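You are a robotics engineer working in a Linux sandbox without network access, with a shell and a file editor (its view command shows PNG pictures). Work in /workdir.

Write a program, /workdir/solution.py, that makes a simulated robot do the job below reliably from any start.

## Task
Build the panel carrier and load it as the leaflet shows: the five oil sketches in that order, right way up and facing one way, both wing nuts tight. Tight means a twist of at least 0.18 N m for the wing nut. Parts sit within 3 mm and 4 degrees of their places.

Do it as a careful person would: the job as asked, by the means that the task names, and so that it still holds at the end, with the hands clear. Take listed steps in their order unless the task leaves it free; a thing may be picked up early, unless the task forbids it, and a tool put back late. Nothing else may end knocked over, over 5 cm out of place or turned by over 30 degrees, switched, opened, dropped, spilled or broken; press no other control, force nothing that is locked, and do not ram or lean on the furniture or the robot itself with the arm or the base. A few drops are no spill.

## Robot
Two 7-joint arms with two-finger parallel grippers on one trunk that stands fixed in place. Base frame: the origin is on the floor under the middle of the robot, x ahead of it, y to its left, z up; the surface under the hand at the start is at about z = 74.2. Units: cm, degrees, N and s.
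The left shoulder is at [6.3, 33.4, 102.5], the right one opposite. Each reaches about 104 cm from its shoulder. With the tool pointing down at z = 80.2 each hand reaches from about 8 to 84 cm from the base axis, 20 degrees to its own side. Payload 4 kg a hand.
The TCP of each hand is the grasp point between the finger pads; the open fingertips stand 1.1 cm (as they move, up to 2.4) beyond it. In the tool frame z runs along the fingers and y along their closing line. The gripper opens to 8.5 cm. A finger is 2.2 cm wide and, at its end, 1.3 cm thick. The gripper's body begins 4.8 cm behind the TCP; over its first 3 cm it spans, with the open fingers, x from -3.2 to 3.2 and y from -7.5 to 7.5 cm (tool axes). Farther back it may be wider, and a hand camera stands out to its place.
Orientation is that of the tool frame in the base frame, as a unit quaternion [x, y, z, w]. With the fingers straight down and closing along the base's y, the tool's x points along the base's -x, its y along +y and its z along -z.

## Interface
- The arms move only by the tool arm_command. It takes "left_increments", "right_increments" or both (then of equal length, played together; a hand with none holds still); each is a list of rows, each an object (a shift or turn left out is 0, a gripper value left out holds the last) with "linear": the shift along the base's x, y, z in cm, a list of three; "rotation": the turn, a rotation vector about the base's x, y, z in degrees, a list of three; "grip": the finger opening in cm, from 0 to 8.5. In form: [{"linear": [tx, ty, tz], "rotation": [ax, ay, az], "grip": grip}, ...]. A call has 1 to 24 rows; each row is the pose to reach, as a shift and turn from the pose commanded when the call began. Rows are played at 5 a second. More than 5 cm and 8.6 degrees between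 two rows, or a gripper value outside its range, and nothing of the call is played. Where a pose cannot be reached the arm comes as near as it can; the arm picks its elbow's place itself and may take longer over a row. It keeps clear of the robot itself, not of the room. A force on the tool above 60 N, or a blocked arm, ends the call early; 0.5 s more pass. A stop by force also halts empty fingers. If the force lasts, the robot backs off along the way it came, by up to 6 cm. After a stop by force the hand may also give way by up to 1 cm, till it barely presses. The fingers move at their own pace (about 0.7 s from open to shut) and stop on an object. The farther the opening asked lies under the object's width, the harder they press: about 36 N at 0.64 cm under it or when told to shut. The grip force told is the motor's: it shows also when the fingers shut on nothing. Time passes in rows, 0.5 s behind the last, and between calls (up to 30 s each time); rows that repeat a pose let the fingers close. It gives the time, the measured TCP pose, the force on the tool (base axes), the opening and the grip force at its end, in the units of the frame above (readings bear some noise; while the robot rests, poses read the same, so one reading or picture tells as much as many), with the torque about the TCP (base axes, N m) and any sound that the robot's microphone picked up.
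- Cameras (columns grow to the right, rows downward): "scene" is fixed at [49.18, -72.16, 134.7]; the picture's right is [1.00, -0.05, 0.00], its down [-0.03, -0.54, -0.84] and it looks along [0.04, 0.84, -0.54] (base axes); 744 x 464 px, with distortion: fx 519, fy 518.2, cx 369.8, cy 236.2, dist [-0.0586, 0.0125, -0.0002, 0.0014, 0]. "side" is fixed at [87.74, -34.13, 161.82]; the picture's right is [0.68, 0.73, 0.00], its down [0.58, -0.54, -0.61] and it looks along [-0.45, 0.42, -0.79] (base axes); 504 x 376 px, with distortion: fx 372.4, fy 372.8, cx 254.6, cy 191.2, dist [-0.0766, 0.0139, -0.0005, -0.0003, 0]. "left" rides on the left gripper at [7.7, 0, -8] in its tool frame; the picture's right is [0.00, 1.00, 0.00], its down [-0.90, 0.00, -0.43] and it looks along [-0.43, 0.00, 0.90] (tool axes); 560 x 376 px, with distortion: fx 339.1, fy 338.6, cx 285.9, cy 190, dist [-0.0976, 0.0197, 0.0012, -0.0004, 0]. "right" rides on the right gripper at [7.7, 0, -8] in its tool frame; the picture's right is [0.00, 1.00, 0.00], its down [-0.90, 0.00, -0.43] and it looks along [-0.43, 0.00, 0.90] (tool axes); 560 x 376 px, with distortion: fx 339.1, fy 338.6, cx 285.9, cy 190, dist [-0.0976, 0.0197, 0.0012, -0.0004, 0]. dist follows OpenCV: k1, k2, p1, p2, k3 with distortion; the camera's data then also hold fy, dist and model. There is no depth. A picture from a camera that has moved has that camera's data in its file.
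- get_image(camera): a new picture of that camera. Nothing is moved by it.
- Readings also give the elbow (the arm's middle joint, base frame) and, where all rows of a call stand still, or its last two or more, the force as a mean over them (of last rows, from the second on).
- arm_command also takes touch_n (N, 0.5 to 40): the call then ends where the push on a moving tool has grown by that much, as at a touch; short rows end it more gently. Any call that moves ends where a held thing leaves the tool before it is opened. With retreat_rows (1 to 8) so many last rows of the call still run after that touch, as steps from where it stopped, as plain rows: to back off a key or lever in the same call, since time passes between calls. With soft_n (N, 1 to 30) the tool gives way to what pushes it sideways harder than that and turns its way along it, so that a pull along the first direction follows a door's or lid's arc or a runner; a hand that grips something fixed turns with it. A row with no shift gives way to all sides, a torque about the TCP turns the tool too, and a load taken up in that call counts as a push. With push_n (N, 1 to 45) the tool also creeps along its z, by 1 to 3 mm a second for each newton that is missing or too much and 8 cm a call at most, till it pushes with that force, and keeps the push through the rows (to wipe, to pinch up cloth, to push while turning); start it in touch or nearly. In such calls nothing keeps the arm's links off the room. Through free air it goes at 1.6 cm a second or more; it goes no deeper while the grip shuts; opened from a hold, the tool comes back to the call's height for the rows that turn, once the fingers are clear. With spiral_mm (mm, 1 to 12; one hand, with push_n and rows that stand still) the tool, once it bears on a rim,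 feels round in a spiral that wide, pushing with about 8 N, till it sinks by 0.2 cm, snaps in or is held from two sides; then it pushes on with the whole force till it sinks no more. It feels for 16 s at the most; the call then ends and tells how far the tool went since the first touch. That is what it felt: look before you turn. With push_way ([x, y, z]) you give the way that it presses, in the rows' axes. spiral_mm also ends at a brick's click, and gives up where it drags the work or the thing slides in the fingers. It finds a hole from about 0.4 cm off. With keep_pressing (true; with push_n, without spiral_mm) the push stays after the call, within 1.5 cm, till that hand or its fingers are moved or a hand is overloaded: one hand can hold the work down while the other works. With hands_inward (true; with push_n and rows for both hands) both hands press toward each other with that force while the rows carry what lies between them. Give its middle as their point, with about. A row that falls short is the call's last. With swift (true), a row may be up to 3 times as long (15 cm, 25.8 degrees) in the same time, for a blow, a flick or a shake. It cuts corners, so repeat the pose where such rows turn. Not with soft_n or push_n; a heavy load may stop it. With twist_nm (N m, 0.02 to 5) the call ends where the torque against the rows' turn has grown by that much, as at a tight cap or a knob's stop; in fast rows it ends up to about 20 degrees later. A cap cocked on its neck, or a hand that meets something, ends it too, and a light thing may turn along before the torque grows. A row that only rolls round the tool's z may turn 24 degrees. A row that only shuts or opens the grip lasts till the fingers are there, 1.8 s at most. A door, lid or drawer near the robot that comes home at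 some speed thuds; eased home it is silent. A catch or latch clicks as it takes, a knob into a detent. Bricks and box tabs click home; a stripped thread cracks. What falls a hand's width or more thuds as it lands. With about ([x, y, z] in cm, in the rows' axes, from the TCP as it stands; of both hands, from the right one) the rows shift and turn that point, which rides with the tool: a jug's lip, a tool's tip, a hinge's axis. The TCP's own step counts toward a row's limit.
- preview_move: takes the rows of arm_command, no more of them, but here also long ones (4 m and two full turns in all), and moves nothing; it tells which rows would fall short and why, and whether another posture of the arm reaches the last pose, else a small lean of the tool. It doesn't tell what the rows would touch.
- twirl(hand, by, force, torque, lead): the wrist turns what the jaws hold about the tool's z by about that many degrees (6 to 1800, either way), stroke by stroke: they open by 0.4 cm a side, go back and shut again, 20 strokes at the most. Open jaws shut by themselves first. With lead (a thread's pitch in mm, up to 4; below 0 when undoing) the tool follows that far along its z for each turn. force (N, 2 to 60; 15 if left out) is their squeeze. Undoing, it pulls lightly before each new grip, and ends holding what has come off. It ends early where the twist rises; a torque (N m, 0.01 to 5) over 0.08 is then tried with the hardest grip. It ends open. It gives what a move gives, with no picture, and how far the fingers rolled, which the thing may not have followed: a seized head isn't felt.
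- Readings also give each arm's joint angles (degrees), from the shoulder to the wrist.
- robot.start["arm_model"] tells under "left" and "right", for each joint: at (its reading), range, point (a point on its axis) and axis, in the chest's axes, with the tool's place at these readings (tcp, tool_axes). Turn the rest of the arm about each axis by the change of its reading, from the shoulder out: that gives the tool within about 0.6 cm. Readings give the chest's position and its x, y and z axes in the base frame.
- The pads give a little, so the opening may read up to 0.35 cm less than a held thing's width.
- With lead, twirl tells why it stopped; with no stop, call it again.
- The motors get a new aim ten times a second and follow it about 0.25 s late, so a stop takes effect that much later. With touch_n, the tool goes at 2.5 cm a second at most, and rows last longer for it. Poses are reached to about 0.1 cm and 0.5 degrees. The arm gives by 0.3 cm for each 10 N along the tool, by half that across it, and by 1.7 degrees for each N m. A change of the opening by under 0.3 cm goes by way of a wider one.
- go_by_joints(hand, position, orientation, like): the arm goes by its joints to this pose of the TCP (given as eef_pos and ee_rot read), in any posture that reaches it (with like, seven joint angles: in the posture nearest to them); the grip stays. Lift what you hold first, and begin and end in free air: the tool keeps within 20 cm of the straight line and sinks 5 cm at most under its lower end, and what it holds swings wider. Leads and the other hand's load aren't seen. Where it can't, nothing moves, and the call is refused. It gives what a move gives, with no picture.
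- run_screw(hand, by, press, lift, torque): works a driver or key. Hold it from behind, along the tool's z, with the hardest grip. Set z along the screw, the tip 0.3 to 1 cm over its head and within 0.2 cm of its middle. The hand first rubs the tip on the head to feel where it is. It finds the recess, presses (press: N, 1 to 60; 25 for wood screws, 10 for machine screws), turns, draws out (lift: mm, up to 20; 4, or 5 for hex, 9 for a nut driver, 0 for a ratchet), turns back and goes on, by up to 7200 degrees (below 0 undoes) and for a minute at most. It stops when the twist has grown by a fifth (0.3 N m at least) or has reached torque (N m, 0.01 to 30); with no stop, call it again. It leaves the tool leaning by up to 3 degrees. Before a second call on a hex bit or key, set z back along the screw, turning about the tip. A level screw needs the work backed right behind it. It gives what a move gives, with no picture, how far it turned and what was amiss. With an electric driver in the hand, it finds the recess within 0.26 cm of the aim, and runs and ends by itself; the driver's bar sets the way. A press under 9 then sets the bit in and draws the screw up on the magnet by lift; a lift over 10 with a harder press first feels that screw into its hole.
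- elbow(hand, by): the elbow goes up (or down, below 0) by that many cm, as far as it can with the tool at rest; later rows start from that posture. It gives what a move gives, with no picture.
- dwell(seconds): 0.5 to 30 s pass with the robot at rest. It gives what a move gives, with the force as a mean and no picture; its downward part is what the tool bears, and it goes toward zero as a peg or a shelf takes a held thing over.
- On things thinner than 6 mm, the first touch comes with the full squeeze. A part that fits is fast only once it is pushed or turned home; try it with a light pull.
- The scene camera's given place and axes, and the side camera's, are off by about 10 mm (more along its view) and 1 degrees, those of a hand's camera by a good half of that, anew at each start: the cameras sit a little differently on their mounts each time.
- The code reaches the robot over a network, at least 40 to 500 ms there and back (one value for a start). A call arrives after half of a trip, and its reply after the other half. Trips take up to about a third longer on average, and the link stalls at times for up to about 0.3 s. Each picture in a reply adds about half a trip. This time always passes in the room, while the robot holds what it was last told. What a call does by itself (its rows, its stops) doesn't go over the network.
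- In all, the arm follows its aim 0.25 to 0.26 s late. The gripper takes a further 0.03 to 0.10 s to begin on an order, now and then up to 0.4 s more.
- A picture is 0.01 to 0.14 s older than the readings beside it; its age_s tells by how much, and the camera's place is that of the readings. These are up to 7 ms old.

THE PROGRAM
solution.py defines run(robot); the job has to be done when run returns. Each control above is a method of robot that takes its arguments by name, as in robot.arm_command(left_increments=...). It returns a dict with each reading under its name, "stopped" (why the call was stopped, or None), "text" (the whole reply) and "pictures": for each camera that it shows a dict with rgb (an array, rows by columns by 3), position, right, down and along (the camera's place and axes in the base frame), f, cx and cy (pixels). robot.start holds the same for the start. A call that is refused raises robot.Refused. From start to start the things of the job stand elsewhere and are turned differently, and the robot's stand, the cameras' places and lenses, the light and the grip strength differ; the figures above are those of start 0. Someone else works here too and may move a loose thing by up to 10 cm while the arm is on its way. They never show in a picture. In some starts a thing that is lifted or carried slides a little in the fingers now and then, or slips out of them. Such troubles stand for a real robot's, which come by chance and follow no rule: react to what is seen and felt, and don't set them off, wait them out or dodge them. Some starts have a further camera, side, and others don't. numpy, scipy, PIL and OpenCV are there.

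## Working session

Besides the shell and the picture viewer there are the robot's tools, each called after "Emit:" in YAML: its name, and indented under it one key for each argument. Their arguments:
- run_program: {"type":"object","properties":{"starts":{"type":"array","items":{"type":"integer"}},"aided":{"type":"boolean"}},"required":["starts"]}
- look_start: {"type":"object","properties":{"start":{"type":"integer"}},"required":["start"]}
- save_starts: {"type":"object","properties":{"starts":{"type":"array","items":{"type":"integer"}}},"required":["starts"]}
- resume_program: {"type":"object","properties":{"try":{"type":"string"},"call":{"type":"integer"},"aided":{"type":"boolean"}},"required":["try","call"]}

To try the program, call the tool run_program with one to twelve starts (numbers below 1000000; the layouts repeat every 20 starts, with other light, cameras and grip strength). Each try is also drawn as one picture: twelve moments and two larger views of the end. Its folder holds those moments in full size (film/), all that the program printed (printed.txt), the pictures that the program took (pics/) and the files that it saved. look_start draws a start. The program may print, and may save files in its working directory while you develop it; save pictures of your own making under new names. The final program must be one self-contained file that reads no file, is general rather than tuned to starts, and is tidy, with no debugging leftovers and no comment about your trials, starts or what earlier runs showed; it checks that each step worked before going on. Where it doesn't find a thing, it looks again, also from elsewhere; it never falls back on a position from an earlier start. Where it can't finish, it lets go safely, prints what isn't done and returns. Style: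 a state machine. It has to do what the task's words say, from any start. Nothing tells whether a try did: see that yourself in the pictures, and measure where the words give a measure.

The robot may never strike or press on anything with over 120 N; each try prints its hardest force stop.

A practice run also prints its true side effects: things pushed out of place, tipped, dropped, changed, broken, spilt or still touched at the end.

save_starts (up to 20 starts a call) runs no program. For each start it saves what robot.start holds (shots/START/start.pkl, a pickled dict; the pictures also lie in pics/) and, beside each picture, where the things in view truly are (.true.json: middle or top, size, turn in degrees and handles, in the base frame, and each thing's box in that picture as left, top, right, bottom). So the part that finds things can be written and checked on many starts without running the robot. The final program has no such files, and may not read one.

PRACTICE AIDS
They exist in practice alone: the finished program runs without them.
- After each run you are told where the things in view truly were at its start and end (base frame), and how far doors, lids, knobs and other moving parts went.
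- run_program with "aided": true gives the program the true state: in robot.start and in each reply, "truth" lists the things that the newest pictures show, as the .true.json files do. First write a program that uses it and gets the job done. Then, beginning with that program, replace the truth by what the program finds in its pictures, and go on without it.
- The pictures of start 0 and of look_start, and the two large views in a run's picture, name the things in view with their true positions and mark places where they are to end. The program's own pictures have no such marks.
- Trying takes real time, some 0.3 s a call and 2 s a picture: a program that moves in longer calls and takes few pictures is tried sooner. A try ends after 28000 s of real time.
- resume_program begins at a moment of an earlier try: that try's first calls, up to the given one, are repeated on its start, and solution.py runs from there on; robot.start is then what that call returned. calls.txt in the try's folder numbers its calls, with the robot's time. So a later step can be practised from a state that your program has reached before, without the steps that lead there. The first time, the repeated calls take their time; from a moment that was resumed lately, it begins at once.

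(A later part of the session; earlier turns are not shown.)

```bash
cd /workdir; cat src/c_vision.py
```

```text
# ---------------------------------------------------------------- pictures

TABLE_COLOUR = np.array([108.0, 126.0, 108.0])
HUES = {'red': 3, 'yellow': 44, 'green': 128, 'blue': 214, 'purple': 272}


def told_pose(picture):
    return from_axes(picture['position'], [picture['right'], picture['down'], picture['along']])


class Eye:
    """A hand camera: its mount as told, the error of that mount, and its colour balance."""

    def __init__(self, mount):
        self.mount, self.error, self.gain, self.calibrated = mount, np.zeros(6), np.ones(3), False


class View:
    """One picture of a hand camera."""

    def __init__(self, picture, eye, opening):
        self.eye = eye
        self.rgb = np.asarray(picture['rgb'])[..., :3].astype(np.uint8)
        self.size = np.array(self.rgb.shape[1::-1])
        self.focus = np.array([picture['f'], picture.get('fy', picture['f'])], float)
        self.centre = np.array([picture['cx'], picture['cy']], float)
        self.distortion = np.array(picture.get('dist', np.zeros(5)), float)
        self.told = told_pose(picture)
        self.tool = self.told @ inverse(eye.mount)
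        self.fingers = Solids(fingers(opening))

    def camera(self, error=None):
        error = self.eye.error if error is None else error
        return self.told @ pose(error[:3], error[3:6])

    def project(self, points):
        camera = self.camera()
        local = (points - camera[:3, 3]) @ camera[:3, :3]
        x, y = np.moveaxis(local[..., :2] / np.maximum(local[..., 2:], 1e-3), -1, 0)
        k1, k2, p1, p2, k3 = self.distortion
        r2 = np.minimum(x * x + y * y, 2.0)
        radial = 1 + r2 * (k1 + r2 * (k2 + r2 * k3))
        bent = [x * radial + 2 * p1 * x * y + p2 * (r2 + 2 * x * x), y * radial + p1 * (r2 + 2 * y * y) + 2 * p2 * x * y]
        return np.stack(bent, -1) * self.focus + self.centre

    def inside(self, pixels, margin=0):
        return ((pixels >= margin) & (pixels <= self.size - 1 - margin)).all(-1)

    def unblocked(self, points, others=()):
        """Which points lie in the picture, with neither the fingers nor another thing in front."""
        eye = self.camera()[:3, 3]
        free = self.inside(self.project(points), 4)
        for solids, place, grow in [(self.fingers, self.tool, 0.12)] + [(t.shape, t.pose, 0.06) for t in others]:
            back = inverse(place)
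            free[free] = ~solids.hides(apply(back, points[free]), apply(back, eye), grow)
        return free

    def finger_mask(self):
        mask = np.zeros(self.rgb.shape[:2], np.uint8)
        for solid in self.fingers.solids:
            pixels = np.clip(self.project(apply(self.tool, solid)), -3000, 3000)
            cv2.fillConvexPoly(mask, cv2.convexHull(pixels.astype(np.int32)), 1)
        return cv2.dilate(mask, np.ones((9, 9), np.uint8)) > 0

    def table_mask(self):
        ratio = np.log((self.balanced(1.5) + 1) / TABLE_COLOUR)
        tint = np.linalg.norm(ratio[..., ::2] - ratio[..., 1:2], axis=2)
        green = (tint < 0.11) & (ratio[..., 1] > -0.9) & (ratio[..., 1] < 0.4) & ~self.finger_mask()
        green = cv2.morphologyEx(green.astype(np.uint8), cv2.MORPH_OPEN, np.ones((5, 5)))
        green = cv2.morphologyEx(green, cv2.MORPH_CLOSE, np.ones((9, 9)))
        return cv2.erode(green, np.ones((9, 9)), borderValue=0)

    def balanced(self, blur=0.6):
        return cv2.GaussianBlur(self.rgb.astype(np.float32), (0, 0), blur) * self.eye.gain.astype(np.float32)

    def cue(self, name):
        """A picture that is bright where a thing of that stuff or colour shows."""
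        rgb = self.balanced()
        if name == 'wood':
            return np.clip((rgb[..., 0] - 110) / 100, 0, 1)
        if name == 'paper':
            return np.clip((rgb.min(2) - 115) / 40, 0, 1)
        return paint(rgb, name)


def paint(rgb, colour):
    """How much each pixel looks like that paint, from 0 to 1."""
    hue, saturation, value = cv2.split(cv2.cvtColor(rgb.astype(np.float32) / 255, cv2.COLOR_RGB2HSV))
    width, least = {'red': (10, 0.3), 'yellow': (12, 0.45), 'green': (35, 0.22)}.get(colour, (24, 0.2))
    likeness = np.clip(1.5 - np.abs(wrap(hue - HUES[colour])) / width, 0, 1)
    return likeness * np.clip((saturation - least) / 0.15, 0, 1) * np.clip((value - 0.1) / 0.1, 0, 1)


def sample(image, pixels, method=cv2.INTER_LINEAR):
    return cv2.remap(image, pixels.astype(np.float32), None, method)


class Plan:
    """A level grid over the table, onto which pictures are laid."""

    def __init__(self, low, high, step):
        self.low, self.step = np.array(low, float), step
        self.xy = np.stack(np.meshgrid(*(np.arange(a, b, step) for a, b in zip(low, high)), indexing='ij'), -1)

    def point(self, index):
        return self.low + self.step * np.asarray(index)

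    def pixels(self, view, z):
        return view.project(np.dstack([self.xy, np.full(self.xy.shape[:2], z)]))


# ---------------------------------------------------------------- calibrating a hand camera on the table's grain

def balance(eye, views, table_z):
    """Sets the eye's gain so that the commonest colour on the table becomes TABLE_COLOUR."""
    plan = Plan((36, -50), (70, 50), 0.7)
    colours = []
    for view in views:
        pixels = plan.pixels(view, table_z)
        free = sample((~view.finger_mask()).astype(np.float32), pixels) > 0.99
        colours.append(sample(cv2.blur(view.rgb, (5, 5)), pixels)[free])
    colours = np.log(np.vstack(colours) + 1.0)
    tints = colours[:, ::2] - colours[:, 1:2]
    near = np.ones(len(colours), bool)
    for radius in (0.2, 0.1, 0.07, 0.07):
        near = np.linalg.norm(tints - np.median(tints[near], 0), axis=1) < radius
    eye.gain = TABLE_COLOUR / np.exp(np.median(colours[near], 0))


def table_grain(view, plan, z):
    pixels = plan.pixels(view, z)
    mask = sample(view.table_mask(), pixels, cv2.INTER_NEAREST).astype(np.float32)
    grey = sample(np.log(view.rgb.astype(np.float32).mean(2) + 10), pixels, cv2.INTER_CUBIC) * mask
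    fine, coarse = (cv2.GaussianBlur(grey, (0, 0), s) / (cv2.GaussianBlur(mask, (0, 0), s) + 1e-6) for s in (1, 4))
    return (fine - coarse) * mask, mask


def match_grain(first, second, reach, half=16, cell=32):
    """Pairs of grid indices where two laid-out pictures show the same patch of table."""
    shared = cv2.erode(first[1] * second[1], np.ones((2 * half + 1,) * 2), borderValue=0)
    detail = cv2.cornerMinEigenVal(first[0], half) * shared
    border = half + reach
    spots = []
    for row, column in itertools.product(*(range(border, n - border - cell, cell) for n in detail.shape)):
        _, best, _, (u, v) = cv2.minMaxLoc(detail[row:row + cell, column:column + cell])
        if best > 0:
            spots.append((best, row + v, column + u))
    pairs = []
    for _, row, column in sorted(spots, reverse=True)[:40]:
        score = cv2.matchTemplate(second[0][row - border:row + border + 1, column - border:column + border + 1],
                                  first[0][row - half:row + half + 1, column - half:column + half + 1],
                                  cv2.TM_CCOEFF_NORMED)
        _, best, _, (u, v) = cv2.minMaxLoc(score)
        if best < 0.65 or min(u, v) == 0 or max(u, v) == 2 * reach:
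            continue
        near = score[v - 1:v + 2, u - 1:u + 2].astype(float)
        slope = np.array([near[2, 1] - near[0, 1], near[1, 2] - near[1, 0]]) / 2
        mixed = (near[2, 2] + near[0, 0] - near[0, 2] - near[2, 0]) / 4
        bend = np.array([[near[2, 1] + near[0, 1] - 2 * best, mixed], [mixed, near[1, 2] + near[1, 0] - 2 * best]])
        if np.linalg.det(bend) > 1e-6:
            shift = np.array([v, u]) - reach - np.linalg.solve(bend, slope)
            pairs.append(((row, column), (row + shift[0], column + shift[1])))
    return pairs


def calibrate(eye, views, table_z):
    """Sets the eye's mount error so that all views agree on the table.

    Returns the table's height and the median disagreement, or None where too little table shows.
    """
    balance(eye, views, table_z)
    plan = Plan((18, -60), (85, 60), 0.125)
    prior = np.array([1, 1, 1, 1, 1, 1, 2.0])
    start = np.r_[np.zeros(6), table_z]
    for reach in (22, 4):
        grains = [table_grain(view, plan, table_z) for view in views]
        matches = [(i, j, *plan.point(pair)) for i, j in itertools.combinations(range(len(views)), 2)
                   for pair in match_grain(grains[i], grains[j], reach)]
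        if len(matches) < 100:
            return None
        which = np.array([match[:2] for match in matches])
        points = np.dstack([np.array([match[2:] for match in matches]), np.full(which.shape, table_z)])
        cameras = np.array([view.camera() for view in views])[which]
        rays = np.einsum('mkji,mkj->mki', cameras[..., :3, :3], points - cameras[..., :3, 3])

        def disagreement(values):
            moved = np.array([view.camera(values) for view in views])[which]
            ways = np.einsum('mkij,mkj->mki', moved[..., :3, :3], rays)
            hits = moved[..., :2, 3] + ways[..., :2] * ((values[6] - moved[..., 2, 3]) / ways[..., 2])[..., None]
            return np.r_[(hits[:, 0] - hits[:, 1]).ravel(), 0.02 * (values - start) / prior]

        values = np.r_[eye.error, table_z]
        for scale in (0.3, 0.04):
            values = least_squares(disagreement, values, loss='cauchy', f_scale=scale).x
        eye.error, table_z = values[:6], float(values[6])
    return table_z, float(np.median(np.abs(disagreement(values))))


# ---------------------------------------------------------------- finding things from above

def footprint(shape, level, margin):
    """The template of a shape's plan at a level: a function giving (inside, counts) for points of its frame."""
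    def template(xy):
        points = np.c_[xy, np.full(len(xy), level)]
        inside = shape.clearance(points) < 0
        for centre, radius in shape.holes:
            inside &= np.linalg.norm(xy - centre[:2], axis=1) > radius
        return inside, (np.abs(xy) < shape.high[:2] + margin).all(1)
    return template


def top_edge(xy):
    """The template of a sketch: paint on its top edge, and none behind or beside it."""
    x, y = np.abs(xy[:, 0]), xy[:, 1]
    return (x < 7.5) & (y < 0.2), (y > -0.3) & (y < np.where(x < 7.5, 1.0, 0.2)) & (x < 10)


def lower_edge(xy):
    """The template of the leaflet: paper behind its lower edge, and none before or beside it."""
    half = LEAFLET_WIDTH / 2
    x, y = np.abs(xy[:, 0]), xy[:, 1]
    return (y > 0) & (x < half), (y > -2.5) & (y < 1.5) & (x < half + 3)


def candidates(views, cue, z, template, radius, yaws, region, count=8):
    """Upright poses at height z where the template best fits the cue, as (score, pose), best first."""
    step = min(0.16 + radius / 55, 0.5)
    plan = Plan(np.subtract(region[0], radius), np.add(region[1], radius), step)
    total, weight = 0, 1e-6
    for view in views:
        pixels = plan.pixels(view, z)
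        seen = sample((~view.finger_mask()).astype(np.float32), pixels)
        total, weight = total + seen * sample(view.cue(cue), pixels), weight + seen
    image = (total / weight).astype(np.float32)
    half = int(radius / step)
    size = [fft.next_fast_len(n, real=True) for n in image.shape]
    spectrum, squares = fft.rfft2(image, size), fft.rfft2(image * image, size)
    offsets = np.stack(np.meshgrid(*[np.arange(-half, half + 1) * step] * 2, indexing='ij'), -1)

    def correlate(source, kernel):
        return fft.irfft2(source * kernel, size)[2 * half:image.shape[0], 2 * half:image.shape[1]]

    centres = plan.xy[half:-half, half:-half]
    best, best_yaw = np.zeros((2, *centres.shape[:2]))
    for yaw in np.arange(*yaws, math.degrees(2 * step / radius)):
        local = offsets.reshape(-1, 2) @ upright((0, 0, 0), yaw)[:2, :2]
        inside, counts = (a.reshape(offsets.shape[:2])[::-1, ::-1].astype(np.float32) for a in template(local))
        area = counts.sum()
        wanted = (inside - (inside * counts).sum() / area) * counts
        window = fft.rfft2(counts / area, size)
        variance = np.maximum(correlate(squares, window) - correlate(spectrum, window) ** 2, 0)
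        score = correlate(spectrum, fft.rfft2(wanted, size)) / np.sqrt((wanted ** 2).sum() * area * (variance + 0.01))
        best_yaw[score > best] = yaw
        best = np.maximum(best, score)
    found = []
    for _ in range(count):
        index = np.unravel_index(best.argmax(), best.shape)
        found.append((float(best[index]), upright((*centres[index], z), best_yaw[index])))
        best[np.linalg.norm(centres - centres[index], axis=2) < max(1.5, radius / 4)] = 0
    return found


# ---------------------------------------------------------------- fitting a shape's edges to pictures

def edge_samples(parts, place, view, others):
    """The visible edge samples of some parts (things posed relative to place), as Shape.outline gives them."""
    placed = [Thing(part.name, part.shape, place @ part.pose) for part in parts]
    samples = []
    for part, there in zip(parts, placed):
        rows = part.shape.outline(apply(inverse(there.pose), view.camera()[:3, 3]))
        blockers = [thing for thing in placed if thing is not there] + list(others)
        rows = rows[view.unblocked(apply(there.pose, rows[:, :3]), blockers)]
        turn = part.pose[:3, :3].T
        samples.append(np.c_[apply(part.pose, rows[:, :3]), rows[:, 3:6] @ turn, rows[:, 6:9] @ turn, rows[:, 9]])
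    return np.vstack(samples)


def uncrowded(pixels, along, across):
    """Leaves out samples beside which another edge runs so close that the two would blur into one."""
    keep = np.ones(len(pixels), bool)
    i, j = cKDTree(pixels).query_pairs(4.0, output_type='ndarray').T
    gap = np.abs(((pixels[i] - pixels[j]) * across[i]).sum(1))
    crowded = (gap > 0.8) & (gap < 3.0) & (np.abs((along[i] * along[j]).sum(1)) > 0.9)
    keep[i[crowded]] = keep[j[crowded]] = False
    return keep


def trace_edges(image, pixels, along, across, reach):
    """For each sample, the offset of the clearest edge within reach, and how clear it is (0 to 1)."""
    steps = np.arange(-reach - 1, reach + 1.01, 0.5)
    line = pixels[:, None] + steps[None, :, None] * across[:, None]
    profile = sum(sample(image, line + k * along[:, None], cv2.INTER_CUBIC) for k in (-1, 0, 1)) / 3
    slope = np.linalg.norm(profile[:, 2:] - profile[:, :-2], axis=2)
    before, here, after = slope[:, :-2], slope[:, 1:-1], slope[:, 2:]
    steps = steps[2:-2]
    merit = np.sqrt(here) * ((here >= before) & (here >= after)) / (1 + (steps / reach) ** 2)
    pick = np.arange(len(pixels)), merit.argmax(1)
    before, here, after = before[pick], here[pick], after[pick]
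    offset = steps[pick[1]] + 0.25 * (before - after) / np.minimum(before + after - 2 * here, -1e-6)
    return np.clip(offset, -reach, reach), np.clip((here - 6) / 24, 0, 1) * (merit[pick] > 0)


class Fit:
    """A fitted pose, with the share of its visible edges that the pictures bear out: of all, and of those across it."""

    def __init__(self, place, support=0.0, cross_support=0.0):
        self.pose, self.support, self.cross_support = place, support, cross_support


def fit_edges(parts, guess, views, freedom, others=(), reaches=(6, 4, 3, 2, 2), pivot=(0, 0, 0), colour=None):
    """Fits the parts' edges to the views. freedom: how far the guess may be off, along and about its axes.

    With a colour, all that is not of that colour is dimmed first.
    """
    def moved(values):
        return guess @ pose(np.add(pivot, values[:3]), values[3:6]) @ pose(np.negative(pivot))

    images = [view.balanced() * (0.3 + 0.7 * view.cue(colour)[..., None] if colour else 1) for view in views]
    # The seventh value is how many pixels too wide a silhouette looks.
    stiffness = np.diag(0.3 / np.square([*freedom, 0.5]))
    values = np.zeros(7)
    for reach in reaches:
        place = moved(values)
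        nudged = [moved(values + 0.01 * axis) for axis in np.eye(7)[:6]]
        rows = []
        for view, image in zip(views, images):
            samples = edge_samples(parts, place, view, others)
            if len(samples) < 5:
                continue
            points = samples[:, :3]
            pixels = view.project(apply(place, points))
            along = unit(view.project(apply(place, points + 0.01 * samples[:, 3:6])) - pixels)
            across = along[:, ::-1] * (-1, 1)
            shifted = [apply(n, points) for n in nudged] + [apply(place, points + 0.01 * samples[:, 6:9])]
            slopes = ((view.project(np.array(shifted)) - pixels) * across).sum(2).T / 0.01
            slopes[:, 6] = np.sign(slopes[:, 6])
            offsets, clarity = trace_edges(image, pixels + values[6] * slopes[:, 6:] * across, along, across, reach)
            rows.append(np.c_[slopes, offsets, clarity, samples[:, [9, 4]]][uncrowded(pixels, along, across)])
        rows = np.vstack(rows + [np.zeros((0, 11))])
        if len(rows) < 10:
            return Fit(guess)
        slopes, (offsets, clarity, weights, crosswise) = rows[:, :7], rows[:, 7:].T
        change = np.zeros(7)
        for scale in np.geomspace(reach, max(0.7, reach / 4), 8):
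            weighted = slopes * (weights * clarity / (1 + ((offsets - slopes @ change) / scale) ** 2))[:, None]
            change = np.linalg.solve(weighted.T @ slopes + stiffness, weighted.T @ offsets - stiffness @ values)
        values = values + change
    borne_out = (np.abs(offsets - slopes @ change) < 1) * clarity
    return Fit(moved(values), *(float(borne_out @ w / (w.sum() + 1e-6)) for w in (weights, weights * crosswise ** 2)))


def alone(shape):
    return [Thing('', shape, np.eye(4))]
```

```bash
cd /workdir; cat src/d_hand.py src/e_scene.py
```

```text
# ---------------------------------------------------------------- moving a hand

DOWN = pose(turn=(0, 180, 0))
ROWS_PER_CALL = 20
EASY_REACH, FULL_REACH, LEAST_REACH = 69.0, 73.0, 27.0


def pointing_down(position, yaw, pitch=0.0):
    """A tool pose with the fingers down. At yaw 0 the camera is on the -x side; pitch -25 aims it straight down."""
    return upright(position, yaw) @ pose(turn=(0, -pitch, 0)) @ DOWN


def lean_and_yaw(tool):
    """Splits a tool's orientation into a yaw about the vertical and the lean (a rotation vector) that follows it."""
    axis = np.cross(-UP, tool[:3, 2])
    lean = unit(axis) * math.degrees(math.atan2(np.linalg.norm(axis), -tool[2, 2]))
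    return lean, yaw_of(pose(turn=-lean) @ tool @ DOWN)


class Hand:
    """One arm with its gripper and camera."""

    def __init__(self, robot, name):
        self.robot, self.name = robot, name
        self.side = 1 if name == 'left' else -1
        start = robot.start
        model = start['arm_model'][name]
        chest = from_axes(start['chest position'], start['chest axes'])
        self.shoulder = apply(chest, model['point'][1])
        self.roll_sign = -np.sign(np.dot(model['axis'][6], model['tool_axes'][2]))
        self.reading, self.bias = start, np.eye(4)
        self.eye = Eye(CAMERA_MOUNT)

    def read_pose(self):
        matrix = pose(self.reading[self.name + '_eef_pos'])
        matrix[:3, :3] = Rotation.from_quat(self.reading[self.name + '_ee_rot']).as_matrix()
        return matrix

    @property
    def tool(self):
        """The tool's pose as read, less the small bias that the last picture's camera pose showed."""
        return self.read_pose() @ self.bias

    @property
    def opening(self):
        return self.reading[self.name + '_width']

    @property
    def force(self):
        return np.array(self.reading.get(self.name + '_mean force') or self.reading[self.name + '_ft_force'])

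    @property
    def torque(self):
        return np.array(self.reading[self.name + '_wrist_torque'])

    @property
    def wrist(self):
        """About the present twist, told by the last joint and so not limited to one turn."""
        return 180 + self.roll_sign * self.reading[self.name + '_joint angles'][6]

    def stretch(self, tool):
        """The distance from the shoulder to the wrist at a tool pose."""
        return float(np.linalg.norm(apply(tool, (0, 0, -WRIST_BACK)) - self.shoulder))

    def bearing(self, position):
        return math.degrees(math.atan2(position[1] - self.shoulder[1], position[0] - self.shoulder[0]))

    def twist(self, tool):
        """The tool's yaw from the arm's bearing, 0 to 360: the wrist's range ends near both of these."""
        return (lean_and_yaw(tool)[1] - self.bearing(tool[:3, 3])) % 360

    def within_reach(self, tool):
        """The pose, leaned outward as far as the arm needs to reach it easily."""
        axis = unit(np.cross(tool[:3, 3] - self.shoulder, UP))
        for lean in range(0, 61):
            leaned = pose(tool[:3, 3], lean * axis) @ pose(-tool[:3, 3]) @ tool
            if self.stretch(leaned) <= EASY_REACH:
                break
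        return leaned

    def path(self, target, step, turn_step):
        """Poses from the present one to the target; the wrist turns the way that its range allows."""
        twist = self.wrist + wrap(self.twist(self.tool) - self.wrist)
        here, there = self.tool[:3, 3], target[:3, 3]
        (lean, yaw), (new_lean, new_yaw) = lean_and_yaw(self.tool), lean_and_yaw(target)
        turn = wrap(new_yaw - yaw)
        if abs(turn) > 12 or distance(self.tool, target) > 5:
            turn = self.twist(target) + self.bearing(there) - twist - self.bearing(here)
        count = max(1, math.ceil(np.linalg.norm(there - here) / step),
                    math.ceil(math.hypot(turn, np.linalg.norm(new_lean - lean)) / turn_step))
        return [pose(here + share * (there - here), lean + share * (new_lean - lean))
                @ pointing_down((0, 0, 0), yaw + share * turn) for share in np.arange(1, count + 1) / count]

    def play(self, poses, grip=None, **options):
        """One call through these poses. Returns why it was stopped, or None."""
        tool = self.tool
        rows = [{'linear': (p[:3, 3] - tool[:3, 3]).tolist(), 'rotation': turn_of(p @ inverse(tool)).tolist()}
                for p in poses]
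        if grip is not None:
            for row in rows:
                row['grip'] = min(float(grip), 8.5)
        self.reading = self.robot.arm_command(**{self.name + '_increments': rows}, **options)
        stopped = self.reading['stopped']
        miss = inverse(poses[-1]) @ self.tool
        if not stopped and (np.linalg.norm(miss[:3, 3]) > 0.8 or np.linalg.norm(turn_of(miss)) > 3):
            stopped = 'fell short'
        return stopped

    def move(self, target, grip=None, step=3.5, turn_step=8.0, rest=1, **options):
        """Goes straight to a pose. Returns why it was stopped, or None."""
        poses = self.path(target, step, turn_step)
        calls = math.ceil(len(poses) / ROWS_PER_CALL)
        for k in range(calls):
            part = poses[k * len(poses) // calls:(k + 1) * len(poses) // calls]
            stopped = self.play(part + part[-1:] * (rest if k == calls - 1 else 0), grip, **options)
            if stopped:
                return stopped
        return None

    def shift(self, by, **options):
        return self.move(pose(by) @ self.tool, **options)

    def roll(self, by, step, **options):
        """Turns the downward tool about the vertical, counterclockwise from above for by > 0."""
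        count = math.ceil(abs(by) / step)
        return self.play([self.tool @ upright((0, 0, 0), -by * (k + 1) / count) for k in range(count)], **options)

    def set_grip(self, opening):
        return self.play([self.tool] * 2, opening)

    def view(self):
        picture = self.robot.get_image(camera=self.name)['pictures'][self.name]
        view = View(picture, self.eye, self.opening)
        bias = inverse(self.read_pose()) @ view.tool
        if np.linalg.norm(bias[:3, 3]) < 0.2 and np.linalg.norm(turn_of(bias)) < 0.5:
            self.bias = bias
        return view

    def viewpoint(self, target, yaw, pitch, span):
        """The tool pose from which the camera has the target a little above the picture's middle, at that distance."""
        camera = pointing_down((0, 0, 0), yaw, pitch) @ self.eye.mount
        return pointing_down(np.asarray(target) - apply(camera, span * unit((0, -0.1, 1))), yaw, pitch)


# ---------------------------------------------------------------- what stands where

TABLE = ((18, -58), (84, 55))
# How far a guess may be off, along and about a thing's own axes.
ON_TABLE = (0.5, 0.5, 0.01, 0.02, 0.02, 5)
IN_STAND = (0.5, 0.5, 0.01, 0.2, 0.02, 5)
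IN_CARRIER = (0.3, 0.3, 0.2, 0.3, 0.3, 2)
LEAST_SUPPORT = 0.4


class Look:
    """How a kind of thing is searched for: by a template of some cue at a level over its foot."""

    def __init__(self, cue, level, template, radius, yaws, least_score, foot=0.0, freedom=ON_TABLE):
        self.cue, self.level, self.template, self.radius, self.yaws = cue, level, template, radius, yaws
        self.least_score, self.foot, self.freedom = least_score, foot, freedom


LOOKS = {
    'base': Look('wood', 1.5, footprint(BASE, 1.0, 1.5), 14.5, (0, 180), 0.55),
    'board': Look('wood', BOARD_TOP, footprint(BOARD, 10.8, 1.0), 7.2, (0, 360), 0.55),
    'handle': Look('wood', BAR_TOP, footprint(HANDLE, 1.0, 1.0), 12.0, (0, 180), 0.5),
    'nut': Look('yellow', 1.3, footprint(NUT, 0.97, 1.2), 3.8, (0, 180), 0.45),
    'leaflet': Look('paper', 0.0, lower_edge, 24.5, (-135, -45), 0.6),
    **{colour: Look(colour, SKETCH_TOP, top_edge, 10.0, (0, 360), 0.5, SLOT_Z, IN_STAND) for colour in HUES},
}


def best_views(views, shape, place, count=6):
    points = apply(place, shape.points[::7])
    merit = [view.unblocked(points).mean() / np.linalg.norm(view.camera()[:3, 3] - place[:3, 3]) ** 0.5
             for view in views]
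    return [views[k] for k in np.argsort(merit)[::-1][:count] if merit[k] > 0.02]


def gap_between(shape, place, other):
    """About how far a shape at a place is from another thing."""
    relative = inverse(other.pose) @ place
    reach = np.linalg.norm(shape.corners, axis=1).max() + np.linalg.norm(other.shape.corners, axis=1).max()
    if np.linalg.norm(relative[:3, 3]) > reach + 5:
        return 5.0
    return min(other.shape.clearance(apply(relative, shape.points)).min(),
               shape.clearance(apply(inverse(relative), other.shape.points)).min())


class Scene:
    """The things of the job. The carrier is the base with all that has been fitted to it."""

    def __init__(self, table_z):
        self.table_z = table_z
        self.base, self.handle = Thing('base', BASE, np.eye(4)), Thing('handle', HANDLE)
        self.leaflet = Thing('leaflet', LEAFLET)
        self.boards = [Thing('board', BOARD) for _ in range(2)]
        self.nuts = [Thing('nut', NUT) for _ in range(2)]
        self.sketches = {colour: Thing(colour, SKETCH) for colour in HUES}
        self.stand, self.table = Thing('stand', STAND), Thing('table', None, np.eye(4))
        self.sought = [*self.boards, self.handle, self.leaflet, *self.sketches.values(), *self.nuts]
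        self.things = [self.base, self.stand, *self.sought]
        self.carrier, self.order, self.slots = [self.base], None, {}

    def loose(self):
        return [thing for thing in self.sought if thing not in self.carrier]

    def parts_of(self, host):
        return self.carrier if host is self.base else [host]

    def others(self, *left_out):
        return [thing for thing in self.things if thing.pose is not None and thing not in left_out]

    def carrier_parts(self):
        return [Thing(part.name, part.shape, inverse(self.base.pose) @ part.pose) for part in self.carrier]

    def move_carrier(self, place):
        change = place @ inverse(self.base.pose)
        for part in self.carrier:
            part.pose = change @ part.pose

    def room(self, shape, place, *left_out):
        return min(gap_between(shape, place, thing) for thing in self.others(*left_out))

    def paint_on(self, sketch, place, views, side):
        """How much of one face (side -1 or 1) of a sketch at that place shows its colour."""
        face = apply(place, [(x, 0.25 * side, z) for x in range(-6, 7) for z in (7, 8, 9)])
        blockers = self.others(sketch)
        seen = [sample(view.cue(sketch.name), view.project(face)[None])[0][view.unblocked(face, blockers)]
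                for view in views if side * apply(inverse(place), view.camera()[:3, 3])[1] > 3]
        seen = np.concatenate(seen + [np.zeros(0)])
        return float(seen.mean()) if len(seen) > 20 else 0.1

    def level(self, place, foot=0.0):
        return upright((*place[:2, 3], self.table_z + foot), yaw_of(place))

    def fit_loose(self, thing, guess, views):
        look = LOOKS[thing.name]
        return fit_edges(alone(thing.shape), self.level(guess, look.foot), views, look.freedom, self.others(thing),
                         colour=thing.colour)

    def fit_carrier(self, guess, views, *left_out):
        return fit_edges(self.carrier_parts(), self.level(guess), views, ON_TABLE, self.others(*self.carrier, *left_out))

    def guesses(self, thing, views, region):
        """The likely places of a loose thing in a region, with their scores, best first."""
        look = LOOKS[thing.name]
        z = self.table_z + look.foot + look.level
        found = [(score, self.level(place, look.foot))
                 for score, place in candidates(views, look.cue, z, look.template, look.radius, look.yaws, region)]
        return [(score, place) for score, place in found if score > look.least_score and not self.taken(thing, place)]

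    def search(self, thing, views, guesses):
        """The pose, near one of the guesses, that the views bear out best, or None."""
        if thing.colour and guesses:
            guesses = [(guesses[0][0], guesses[0][1] @ pose((along, 0, 0))) for along in (0, -1.3, 1.3)]
        found = []
        for score, place in guesses:
            fit = self.fit_loose(thing, place, best_views(views, thing.shape, place))
            if fit.support > LEAST_SUPPORT:
                found.append((score + fit.support, fit.pose))
            if len(found) == 3:
                break
        if not found:
            return None
        place = max(found, key=lambda entry: entry[0])[1]
        if thing.colour and self.paint_on(thing, place, views, 1) > self.paint_on(thing, place, views, -1):
            return place @ HALF_TURN
        return place

    def search_carrier(self, views, region=TABLE, *left_out):
        """Looks for the carrier by its base and by the tops of its boards. Returns whether it was found."""
        fits = []
        for shape, name in ((BASE, 'base'), (BOARD, 'board')):
            look, parts = LOOKS[name], [part for part in self.carrier_parts() if part.shape is shape]
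            if not parts:
                continue
            z = self.table_z + parts[0].pose[2, 3] + look.level
            for _, place in candidates(views, look.cue, z, look.template, look.radius, look.yaws, region, count=3):
                for turn in (np.eye(4), HALF_TURN):
                    guess = self.level(place @ inverse(parts[0].pose) @ turn)
                    fit = self.fit_carrier(guess, best_views(views, BASE, guess), *left_out)
                    if fit.support > LEAST_SUPPORT + 0.1:
                        turned = abs(yaw_of(inverse(self.base.pose) @ fit.pose))
                        fits.append((fit.support - 0.03 * turned / 180, fit.pose))
        if fits:
            self.move_carrier(max(fits, key=lambda entry: entry[0])[1])
        return bool(fits)

    def search_loose(self, things, views, region=TABLE):
        """Finds some loose things anew. Returns those that were not found; they keep their last pose."""
        last = {thing: thing.pose for thing in things}
        # The sketches hide one another, so all are placed roughly before any is fitted.
        for thing in things:
            thing.pose = None
        rough = {sketch: self.guesses(sketch, views, region) for sketch in things if sketch.colour}
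        for sketch, guesses in rough.items():
            sketch.pose = guesses[0][1] if guesses else None
        self.place_stand()
        for thing in things:
            thing.pose = self.search(thing, views, rough[thing] if thing.colour else self.guesses(thing, views, region))
        self.place_stand()
        unseen = [thing for thing in things if thing.pose is None]
        for thing in unseen:
            thing.pose = last[thing]
        return unseen

    def place_stand(self):
        """The stand lies under its sketches: in their middle while it is full, and after that it moves with them."""
        inside = [sketch for sketch in self.sketches.values() if sketch.pose is not None and sketch not in self.carrier]
        if len(inside) == len(self.sketches):
            middle = np.median([sketch.pose[:2, 3] for sketch in inside], 0)
            self.stand.pose = upright((*middle, self.table_z), yaw_of(inside[0].pose))
            self.slots = {sketch: apply(inverse(self.stand.pose), sketch.pose[:3, 3]) for sketch in inside}
        elif inside and self.slots:
            yaw = yaw_of(self.stand.pose) + wrap(yaw_of(inside[0].pose) - yaw_of(self.stand.pose), 180)
            self.stand.pose = upright(inside[0].pose[:3, 3], yaw) @ pose(-self.slots[inside[0]])

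    def taken(self, thing, place):
        """Whether the thing at that place would lie inside another one."""
        core = apply(place, (thing.shape.solids[0] + thing.shape.solids[0].mean(0)) / 2)
        core = np.vstack([core, core.mean(0)])
        return any(other.shape.clearance(apply(inverse(other.pose), core)).min() < 0
                   for other in self.others(thing, self.stand))
```

```bash
cd /workdir; cat src/f_plan.py
```

```text
# ---------------------------------------------------------------- choosing a hand and a grasp

STROKE_START, LIFT = 280.0, 8.0


class Grip:
    """One way to hold a kind of part.

    width: between the pads; opening: to come down with; tips: the fingers' least height over the part's foot;
    yaws, pitches: turns of the hand about the vertical and about its closing line;
    overhang: how far from the part's middle the camera has to stand to see the part's end;
    aside: a level shift of the tool, in its own axes, from which the seat is in plain view.
    """

    def __init__(self, width, opening, tips, pitches=(0,), yaws=(0, 180), overhang=0.0, aside=(-4, 0, 0)):
        self.width, self.opening, self.tips = width, opening, tips
        self.pitches, self.yaws, self.overhang, self.aside = pitches, yaws, overhang, aside
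        self.hand_shape = Shape(hand_solids(opening), spacing=0.7)

    def grasps(self):
        """Tool poses in the part's frame, each with a cost."""
        for pitch, yaw in itertools.product(self.pitches, self.yaws):
            tool = pointing_down((0, 0, 0), 0, pitch)
            tool[:3, 3] = (self.tips + 1.1 * abs(tool[2, 0])) * UP - apply(tool, (0, 0, fingertip(self.width)))
            tool[0, 3] -= max(0.0, self.overhang + apply(tool, CAMERA_MOUNT[:3, 3])[0])
            yield upright((0, 0, 0), yaw) @ tool, abs(pitch) / 5


# The first grip of each kind is the one for fitting; the others only serve to fetch a part from an awkward place.
GRIPS = {
    BOARD: [Grip(2.4, 4.2, BOARD_TOP - 3.4, (0, 15, -10), aside=(-7, 0, 0)),
            Grip(2.4, 4.2, BOARD_TOP - 3.4, (30, -25))],
    SKETCH: [Grip(0.4, 2.2, SKETCH_TOP - 2.0, (0, 12, 24, -10), overhang=9.2, aside=(-3, 4, 0))],
    HANDLE: [Grip(3.0, 4.8, 0.25, overhang=9.4, aside=(0, 4, 0)),
             Grip(0.9, 3.0, GRIP_Z - 1.3, (0, 20, -20, 35))],
    NUT: [Grip(0.4, 2.2, 1.35),
          Grip(0.4, 2.2, 1.15, (15, -15, 30, -30)),
          Grip(3.72, 5.2, 0.5, (0, 15, -15, 30, -30), yaws=(90, 270))],
}


def strain(hand, tool):
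    """How ill a pose suits an arm; infinite where the arm cannot take it."""
    stretch, twist = hand.stretch(tool), abs(hand.twist(tool) - 180)
    if not LEAST_REACH < stretch < FULL_REACH or twist > 162:
        return math.inf
    return max(0, stretch - 62) ** 2 / 25 + max(0, 38 - stretch) ** 2 / 25 + (twist / 130) ** 4


class Transfer:
    """Taking a part with a hand and a grasp (a pose in the part's frame) to a seat in a host's frame."""

    def __init__(self, part, hand, grip, grasp, host, seat):
        self.part, self.hand, self.grip, self.grasp, self.host, self.seat = part, hand, grip, grasp, host, seat
        self.cost = 0.0

    @property
    def fitting(self):
        return self.host.shape is BASE

    @property
    def entry(self):
        """How far over its seat the part first meets what guides it."""
        if not self.fitting:
            return STAND.high[2] - SLOT_Z if self.part.colour else 0.0
        return (HOUSING_Z + BOARD_TOP if self.part.colour else ROD_TOP) - self.seat[2, 3]

    def take(self, height=0.0):
        """The tool's pose for taking the part, raised by a height."""
        return lifted(self.part.pose @ self.grasp, height)

    def put(self, height=0.0):
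        """The tool's pose with the part in its seat, raised by a height."""
        return lifted(self.host.pose @ self.seat @ self.grasp, height)

    def held_pose(self):
        return self.hand.tool @ inverse(self.grasp)

    def misfit(self):
        """The held part's pose in the frame of its seat."""
        return inverse(self.host.pose @ self.seat) @ self.held_pose()

    def put_strain(self):
        cost = strain(self.hand, self.put(self.entry + 0.8))
        if self.fitting and self.part.shape is NUT:
            cost += abs(self.hand.twist(self.put()) - STROKE_START) / 10
        return cost

    def cramp(self, scene, tool, *left_out):
        """How little room the open hand has on its way down to a pose; infinite where it has none."""
        room = min(scene.room(self.grip.hand_shape, lifted(tool, height), self.part, *left_out)
                   for height in (0, 3, 6, 10))
        return 30 * max(0.0, 1.0 - room) if room > 0.2 else math.inf


def plan(scene, hands, part, host, seats, grips):
    """The easiest transfer of a part to one of the seats, or None."""
    options = []
    for hand, grip in itertools.product(hands, grips):
        for grasp, cost in grip.grasps():
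            best = min((Transfer(part, hand, grip, grasp, host, seat) for seat in seats), key=Transfer.put_strain)
            best.cost = cost + best.put_strain() + max(strain(hand, best.take(height)) for height in (0, LIFT))
            if best.cost < math.inf:
                best.cost += best.cramp(scene, best.take()) + best.cramp(scene, best.put(), *scene.parts_of(host))
            if best.cost < math.inf:
                options.append(best)
    return min(options, key=lambda option: option.cost, default=None)


def next_parts(scene):
    """The parts of the leaflet's first step that is not done."""
    steps = [scene.boards, *([scene.sketches[colour]] for colour in scene.order), [scene.handle], scene.nuts]
    return next(filter(None, ([part for part in step if part not in scene.carrier] for step in steps)), [])


def free_seats(scene, part):
    """The places in the carrier that are open to a part, each as a list of poses that are equally right."""
    if part.shape is BOARD:
        seats = [[upright((side * (ROD_X + BORE_Y), 0, HOUSING_Z), side * 90)] for side in (-1, 1)]
    elif part.shape is NUT:
        seats = [[upright((side * ROD_X, 0, NUT_SEAT_Z), yaw) for yaw in range(0, 360, 10)] for side in (-1, 1)]
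    elif part.shape is HANDLE:
        seats = [[upright((0, 0, HOUSING_Z + BOARD_TOP), yaw) for yaw in (0, 180)]]
    else:
        seats = [[pose((0, (2 - scene.order.index(part.colour)) * GROOVE_PITCH, DECK_Z))]]
    filled = [other.pose for other in scene.carrier if other.shape is part.shape]
    return [poses for poses in seats if all(distance(scene.base.pose @ poses[0], place) > 1 for place in filled)]


def plan_fitting(scene, hands, parts):
    """The transfer of one of these like parts into the carrier that leaves the other one easy too, or None."""
    pairings = [[plan(scene, hands, part, scene.base, seats, GRIPS[part.shape][:1]) for part, seats in zip(parts, order)]
                for order in itertools.permutations(free_seats(scene, parts[0]))]
    best = min(pairings, key=lambda pairing: sum(option.cost if option else 1000 for option in pairing))
    return min(filter(None, best), key=lambda option: option.cost, default=None)


def free_spots(scene, part):
    """Upright poses on the table with room round the part, the nearest first. They lie among the other things."""
    x, y = np.array([thing.pose[:2, 3] for thing in scene.others(scene.leaflet)]).T
    spots = [upright((a, b, scene.table_z), 0) for a in np.arange(x.min(), x.max() + 1, 3.0)
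             for b in np.arange(y.min(), y.max() + 8, 3.0)]
    for spot in sorted(spots, key=lambda spot: distance(spot, part.pose)):
        for yaw in range(0, 360 if part.shape is BOARD else 180, 45):
            if scene.room(part.shape, spot @ upright((0, 0, 0), yaw), part) > 3:
                yield spot @ upright((0, 0, 0), yaw)


def plan_relay(scene, hands, part):
    """A transfer of the part to a spot on the table from which it can be fitted, or None."""
    origin = part.pose
    if not plan(scene, hands, part, scene.table, [origin], GRIPS[part.shape]):
        return None
    for spot in itertools.islice(free_spots(scene, part), 150):
        part.pose = spot
        onward = plan_fitting(scene, hands, [part])
        part.pose = origin
        if onward and onward.cramp(scene, spot @ onward.grasp) == 0:
            relay = plan(scene, hands, part, scene.table, [spot], GRIPS[part.shape])
            if relay:
                return relay
    return None
```

```bash
cd /workdir; sed -n 1,290p src/g_job.py
```

```text
# ---------------------------------------------------------------- the job

ORDER = ('purple', 'blue', 'green', 'yellow', 'red')
# (point on the table, twist, pitch, distance) for the left hand; the right one takes the mirror image.
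SURVEY = [((54, 14), 40, -3, 47), ((44, 30), 100, -25, 44), ((46, 14), 140, 5, 32), ((50, 16), 180, -25, 45),
          ((44, 26), 220, 0, 32), ((46, 6), 260, -25, 44), ((52, 24), 320, -10, 36)]
PARKED, SHOWN = np.array([32.0, 55.0, 110.0]), np.array([44.0, 0.0, 108.0])
# Offsets (x, y, yaw) at which a part is tried in turn.
PROBES = [(0, 0, 0), (0, 0, 0), (0, 0.09, 0), (0, -0.09, 0), (0.12, 0, 0), (-0.12, 0, 0), (0, 0, 0.6), (0, 0, -0.6),
          (0.1, 0.12, 0), (-0.1, -0.12, 0), (-0.1, 0.12, 0), (0.1, -0.12, 0)]
SOCKET, SOCKET_TIPS, SOCKET_LAG = 1.2, 1.45, 21.0
TIGHT = 0.26
MOST_SETBACKS = 8


class Setback(Exception):
    """A step did not work out; the thing, if one is named, has to be looked for again."""

    def __init__(self, reason, thing=None):
        super().__init__(reason)
        self.thing = thing


class Job:
    """The state machine: each state is a method that returns the name of the next one."""

    def __init__(self, robot):
        self.robot = robot
        self.hands = [Hand(robot, name) for name in ('right', 'left')]
        self.scene = Scene(74.2)
        self.scene.order = ORDER
        self.hand, self.holder, self.transfer = self.hands[0], None, None
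        self.tight, self.strokes = [], 0
        self.missing, self.setbacks, self.surveys = None, 0, 0

    def run(self, state='survey'):
        while state:
            try:
                state = getattr(self, state)()
            except (Setback, self.robot.Refused) as trouble:
                print(f'{state}: {trouble}')
                self.note('SETBACK', state, trouble)
                self.missing = getattr(trouble, 'thing', None)
                self.setbacks += 1
                after = {'give_up': 'finish', 'finish': None}
                state = after.get(state, 'recover' if self.setbacks <= MOST_SETBACKS else 'give_up')

    # ------------------------------------------------------------ moving about

    @property
    def held(self):
        """The part in the hand that is in use, as a list of one or none."""
        return [self.transfer.part] if self.hand is self.holder else []

    def use(self, hand):
        """Gets the other hand out of this one's way."""
        for other in self.hands:
            if other is not hand:
                self.park(other)
        self.hand = hand

    def park(self, hand):
        position = PARKED * (1, hand.side, 1)
        if np.linalg.norm(hand.tool[:3, 3] - position) > 3:
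            self.hand = hand
            self.travel(pointing_down(position, hand.bearing(position) + np.clip(hand.wrist, 90, 270)))

    def load(self):
        """The held part's solids, in the tool's frame."""
        return [apply(inverse(self.transfer.grasp), solid) for part in self.held for solid in part.shape.solids]

    def overhead(self, tool):
        """The pose over this one at which the hand and its load clear everything on the table."""
        scene, corners = self.scene, np.vstack(hand_solids(self.hand.opening) + self.load())
        tops = [apply(thing.pose, thing.shape.corners)[:, 2].max() for thing in scene.others(scene.leaflet, *self.held)]
        level = max(tops + [scene.table_z + ROD_TOP]) + (4.0 if self.held else 2.0)
        for _ in range(2):
            tool = self.hand.within_reach(lifted(tool, max(0.0, level - apply(tool, corners)[:, 2].min())))
        return tool

    def go(self, target, **options):
        stopped = self.hand.move(target, **options)
        self.expect_held()
        if stopped:
            raise Setback(f'a move was stopped: {stopped}')

    def gripping(self):
        return -0.3 < self.transfer.hand.opening - self.transfer.grip.width < 0.2

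    def expect_held(self):
        if self.held and not self.gripping():
            self.note('LOST', self.transfer.held_pose(), self.hand.opening, self.hand.reading['stopped'])
            raise Setback(f'the {self.transfer.part.name} left the fingers', self.transfer.part)

    def rise(self):
        top = self.overhead(self.hand.tool)
        if top[2, 3] > self.hand.tool[2, 3] + 0.2:
            self.go(top, rest=0)

    def travel(self, target, grip=None):
        """Goes up, across and, feeling for anything in the way, down to a pose."""
        self.rise()
        top = self.overhead(target)
        high_enough = top[2, 3] < target[2, 3] + 0.2
        self.go(top, grip=grip, rest=2 if high_enough else 0)
        if not high_enough:
            self.go(target, step=1.0, rest=2, touch_n=8)

    # ------------------------------------------------------------ looking

    def look_from(self, target, twist, pitch, span):
        hand = self.hand
        self.travel(self.overhead(hand.viewpoint(target, hand.bearing(target) + twist, pitch, span)))
        return self.view()

    def view(self):
        view = self.hand.view()
        view.fingers = Solids(view.fingers.solids + self.load())
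        return view

    def see_loose(self, part, views):
        fit = self.scene.fit_loose(part, part.pose, views)
        self.note('loose', part.name, inverse(part.pose) @ fit.pose, fit.support, fit.cross_support)
        if fit.support < LEAST_SUPPORT:
            raise Setback(f'the {part.name} is not where it was', part)
        part.pose = fit.pose

    def see_carrier(self, views):
        scene = self.scene
        fit = scene.fit_carrier(scene.base.pose, views, *self.held)
        self.note('carrier', inverse(scene.base.pose) @ fit.pose, fit.support, fit.cross_support)
        if fit.support < LEAST_SUPPORT - 0.08:
            raise Setback('the carrier is not where it was', scene.base)
        scene.move_carrier(fit.pose)

    def fit_held(self, view, freedom, reaches, slide=np.eye(4), others=(), colour=None):
        """Fits the held part, which may have moved about the point between the pads."""
        transfer = self.transfer
        pads = apply(transfer.grasp, (0, 0, 1.5))
        guess = transfer.held_pose() @ pose(pads) @ slide @ pose(-pads)
        return fit_edges(alone(transfer.part.shape), guess, [view], freedom, others, reaches, pads, colour)

    def measure_held(self):
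        """Measures how the part has come to lie in the fingers. Returns whether that is about as expected."""
        transfer, view = self.transfer, self.hand.view()
        freedom = (0.2, 0.05, 0.03, 0.03, 0.1 if transfer.part.shape is NUT else 0.5, 0.1)
        fit = self.fit_held(view, freedom, (8, 6, 4, 3, 2, 2), colour=transfer.part.colour)
        self.note('held', inverse(transfer.held_pose()) @ fit.pose, fit.support, fit.cross_support)
        if fit.cross_support < 0.13 and fit.support < 0.7:
            return False
        transfer.grasp = inverse(fit.pose) @ self.hand.tool
        return True

    def see_held(self):
        """Takes a picture, and sees in it that the part has not slid in the fingers."""
        part, view = self.transfer.part, self.hand.view()
        still = self.fit_held(view, (0.01, 0.005, 0.005, 0.01, 0.03, 0.01), (3, 2), colour=part.colour)
        free = self.fit_held(view, (0.2, 0.02, 0.1, 0.03, 1, 0.05), (8, 6, 4, 3, 2), colour=part.colour)
        moved = np.abs(apply(free.pose, part.shape.corners) - apply(still.pose, part.shape.corners)).max()
        self.note('still', still.support, still.cross_support, 'free', inverse(still.pose) @ free.pose, free.support, free.cross_support, moved)
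        if still.support < 0.25 or moved > 0.35 or (still.cross_support < 0.13 and moved > 0.12):
            raise Setback(f'the {part.name} slid in the fingers')
        view.fingers = Solids(view.fingers.solids + self.load())
        return view

    # ------------------------------------------------------------ states: finding things

    def survey(self):
        """Looks over the whole table with both hands, each time from slightly different places."""
        scene, views, heights = self.scene, [], []
        offset = apply(upright((0, 0, 0), 140 * self.surveys), (5 * (self.surveys > 0), 0, 0))
        self.surveys += 1
        for hand in self.hands:
            self.use(hand)
            stops = [((x, y * hand.side, scene.table_z) + offset, 180 + hand.side * (twist - 180), pitch, span)
                     for (x, y), twist, pitch, span in SURVEY]
            stops.sort(key=lambda stop: stop[1], reverse=bool(hand.wrist > 180))
            own = [self.look_from(*stop) for stop in stops]
            views += own
            if not hand.eye.calibrated:
                result = calibrate(hand.eye, own, scene.table_z)
                self.note('calibration', hand.name, result)
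                if not result:
                    raise Setback(f'the {hand.name} camera saw too little of the table')
                heights.append(result[0])
                hand.eye.calibrated = True
        if heights:
            scene.table_z = float(np.mean(heights))
        if not scene.search_carrier(views):
            raise Setback('the base was not found')
        unseen = scene.search_loose(scene.loose(), views)
        self.note('found', *[(t.name, t.pose) for t in scene.things], 'unseen', *[t.name for t in unseen])
        needed = [thing.name for thing in unseen if thing.pose is None or thing in next_parts(scene)]
        if needed:
            raise Setback(f'not found: {", ".join(needed)}')
        self.choose_front()
        return 'choose'

    def choose_front(self):
        """Either long side of the empty carrier can be its front; takes the one that is easier to load."""
        scene = self.scene
        if any(part.colour for part in scene.carrier):
            return
        fronts = [scene.base.pose, scene.base.pose @ HALF_TURN]
        costs = []
        for scene.base.pose in fronts:
            plans = [plan_fitting(scene, self.hands, [sketch]) for sketch in scene.sketches.values()]
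            costs.append(sum(option.cost if option else 1000 for option in plans))
        scene.base.pose = fronts[np.argmin(costs)]

    def search(self):
        """Looks round the place where the missing thing was last seen."""
        scene, thing = self.scene, self.missing
        centre = np.r_[(scene.stand if thing.colour else thing).pose[:2, 3], scene.table_z + 5]
        twists = sorted((70, 140, 220, 290), reverse=bool(self.hand.wrist > 180))
        views = [self.look_from(centre, twist, -15, 38) for twist in twists]
        reach = 25 if thing.colour else 16
        region = centre[:2] - reach, centre[:2] + reach
        if thing is scene.base:
            if not scene.search_carrier(views, region, *self.held):
                raise Setback('the carrier was not found nearby', thing if self.held else None)
            return 'carry' if self.held else 'choose'
        sought = [other for other in scene.loose() if other.colour] if thing.colour else [thing]
        unseen = scene.search_loose(sought, views, region)
        self.note('search', thing.name, thing.pose, 'unseen', *[t.name for t in unseen])
        return 'survey' if thing in unseen else 'choose'

    # ------------------------------------------------------------ states: fitting a part

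    def choose(self):
        scene = self.scene
        if any(nut in scene.carrier and nut not in self.tight for nut in scene.nuts):
            return 'straddle'
        parts = next_parts(scene)
        if not parts:
            return 'finish'
        self.transfer = plan_fitting(scene, self.hands, parts) or plan_relay(scene, self.hands, parts[0])
        if not self.transfer:
            raise Setback(f'no way was found to fit the {parts[0].name}')
        self.note('transfer', self.transfer.part.name, self.transfer.hand.name, self.transfer.part.pose, self.transfer.seat, self.transfer.grasp, self.transfer.cost)
        return 'pick'

    def pick(self):
        transfer = self.transfer
        hand, part, grip = transfer.hand, transfer.part, transfer.grip
        self.use(hand)
        over = part.shape.high[2] - grip.tips + 1.5
        self.travel(hand.within_reach(transfer.take(over + 7)), grip.opening)
        views = [self.view()]
        self.see_loose(part, views)
        self.go(transfer.take(over), step=1.0, rest=2, touch_n=6)
        views.append(self.view())
        self.see_loose(part, views[1:])
        self.see_loose(part, views)
        self.go(transfer.take(over - 0.8), rest=0)
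        if hand.move(transfer.take(), step=0.5, touch_n=4):
            raise Setback(f'the fingers met something beside the {part.name}', part)
        hand.set_grip(0)
        self.note('gripped', hand.opening, hand.reading[hand.name + '_grasp_force'], inverse(transfer.take()) @ hand.tool)
        if not self.gripping():
            raise Setback(f'the fingers did not close on the {part.name}', part)
        self.holder = hand
        # The pads square the part up; only what lies in their plane is kept of the tool's error.
        error = inverse(transfer.take()) @ hand.tool
        transfer.grasp = transfer.grasp @ pose(error[:3, 3] * (1, 0, 1), turn_of(error) * (0, 1, 0))
        return 'lift'

    def lift(self):
        """Draws the part straight up from its place, and puts it back if it does not sit well in the fingers."""
        transfer = self.transfer
        self.go(lifted(self.hand.tool, LIFT), step=0.5, rest=2, touch_n=12)
        if not self.measure_held():
            self.lower(LIFT + 0.5, 0.4, 3)
            self.holder = None
            raise Setback(f'the {transfer.part.name} did not sit well in the fingers', transfer.part)
        return 'carry' if transfer.fitting else 'set_down'

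    def carry(self):
        """Takes the part over its seat, looking at the carrier from one side and from there."""
        transfer = self.transfer
        hover = transfer.put(transfer.entry + 0.6)
        aside = pointing_down((0, 0, 0), lean_and_yaw(hover)[1])[:3, :3] @ transfer.grip.aside
        self.travel(self.overhead(pose(aside) @ hover))
        views = [self.see_held()]
        self.see_carrier(views)
        self.travel(transfer.put(transfer.entry + 0.6))
        views.append(self.see_held())
        self.see_carrier(views)
```

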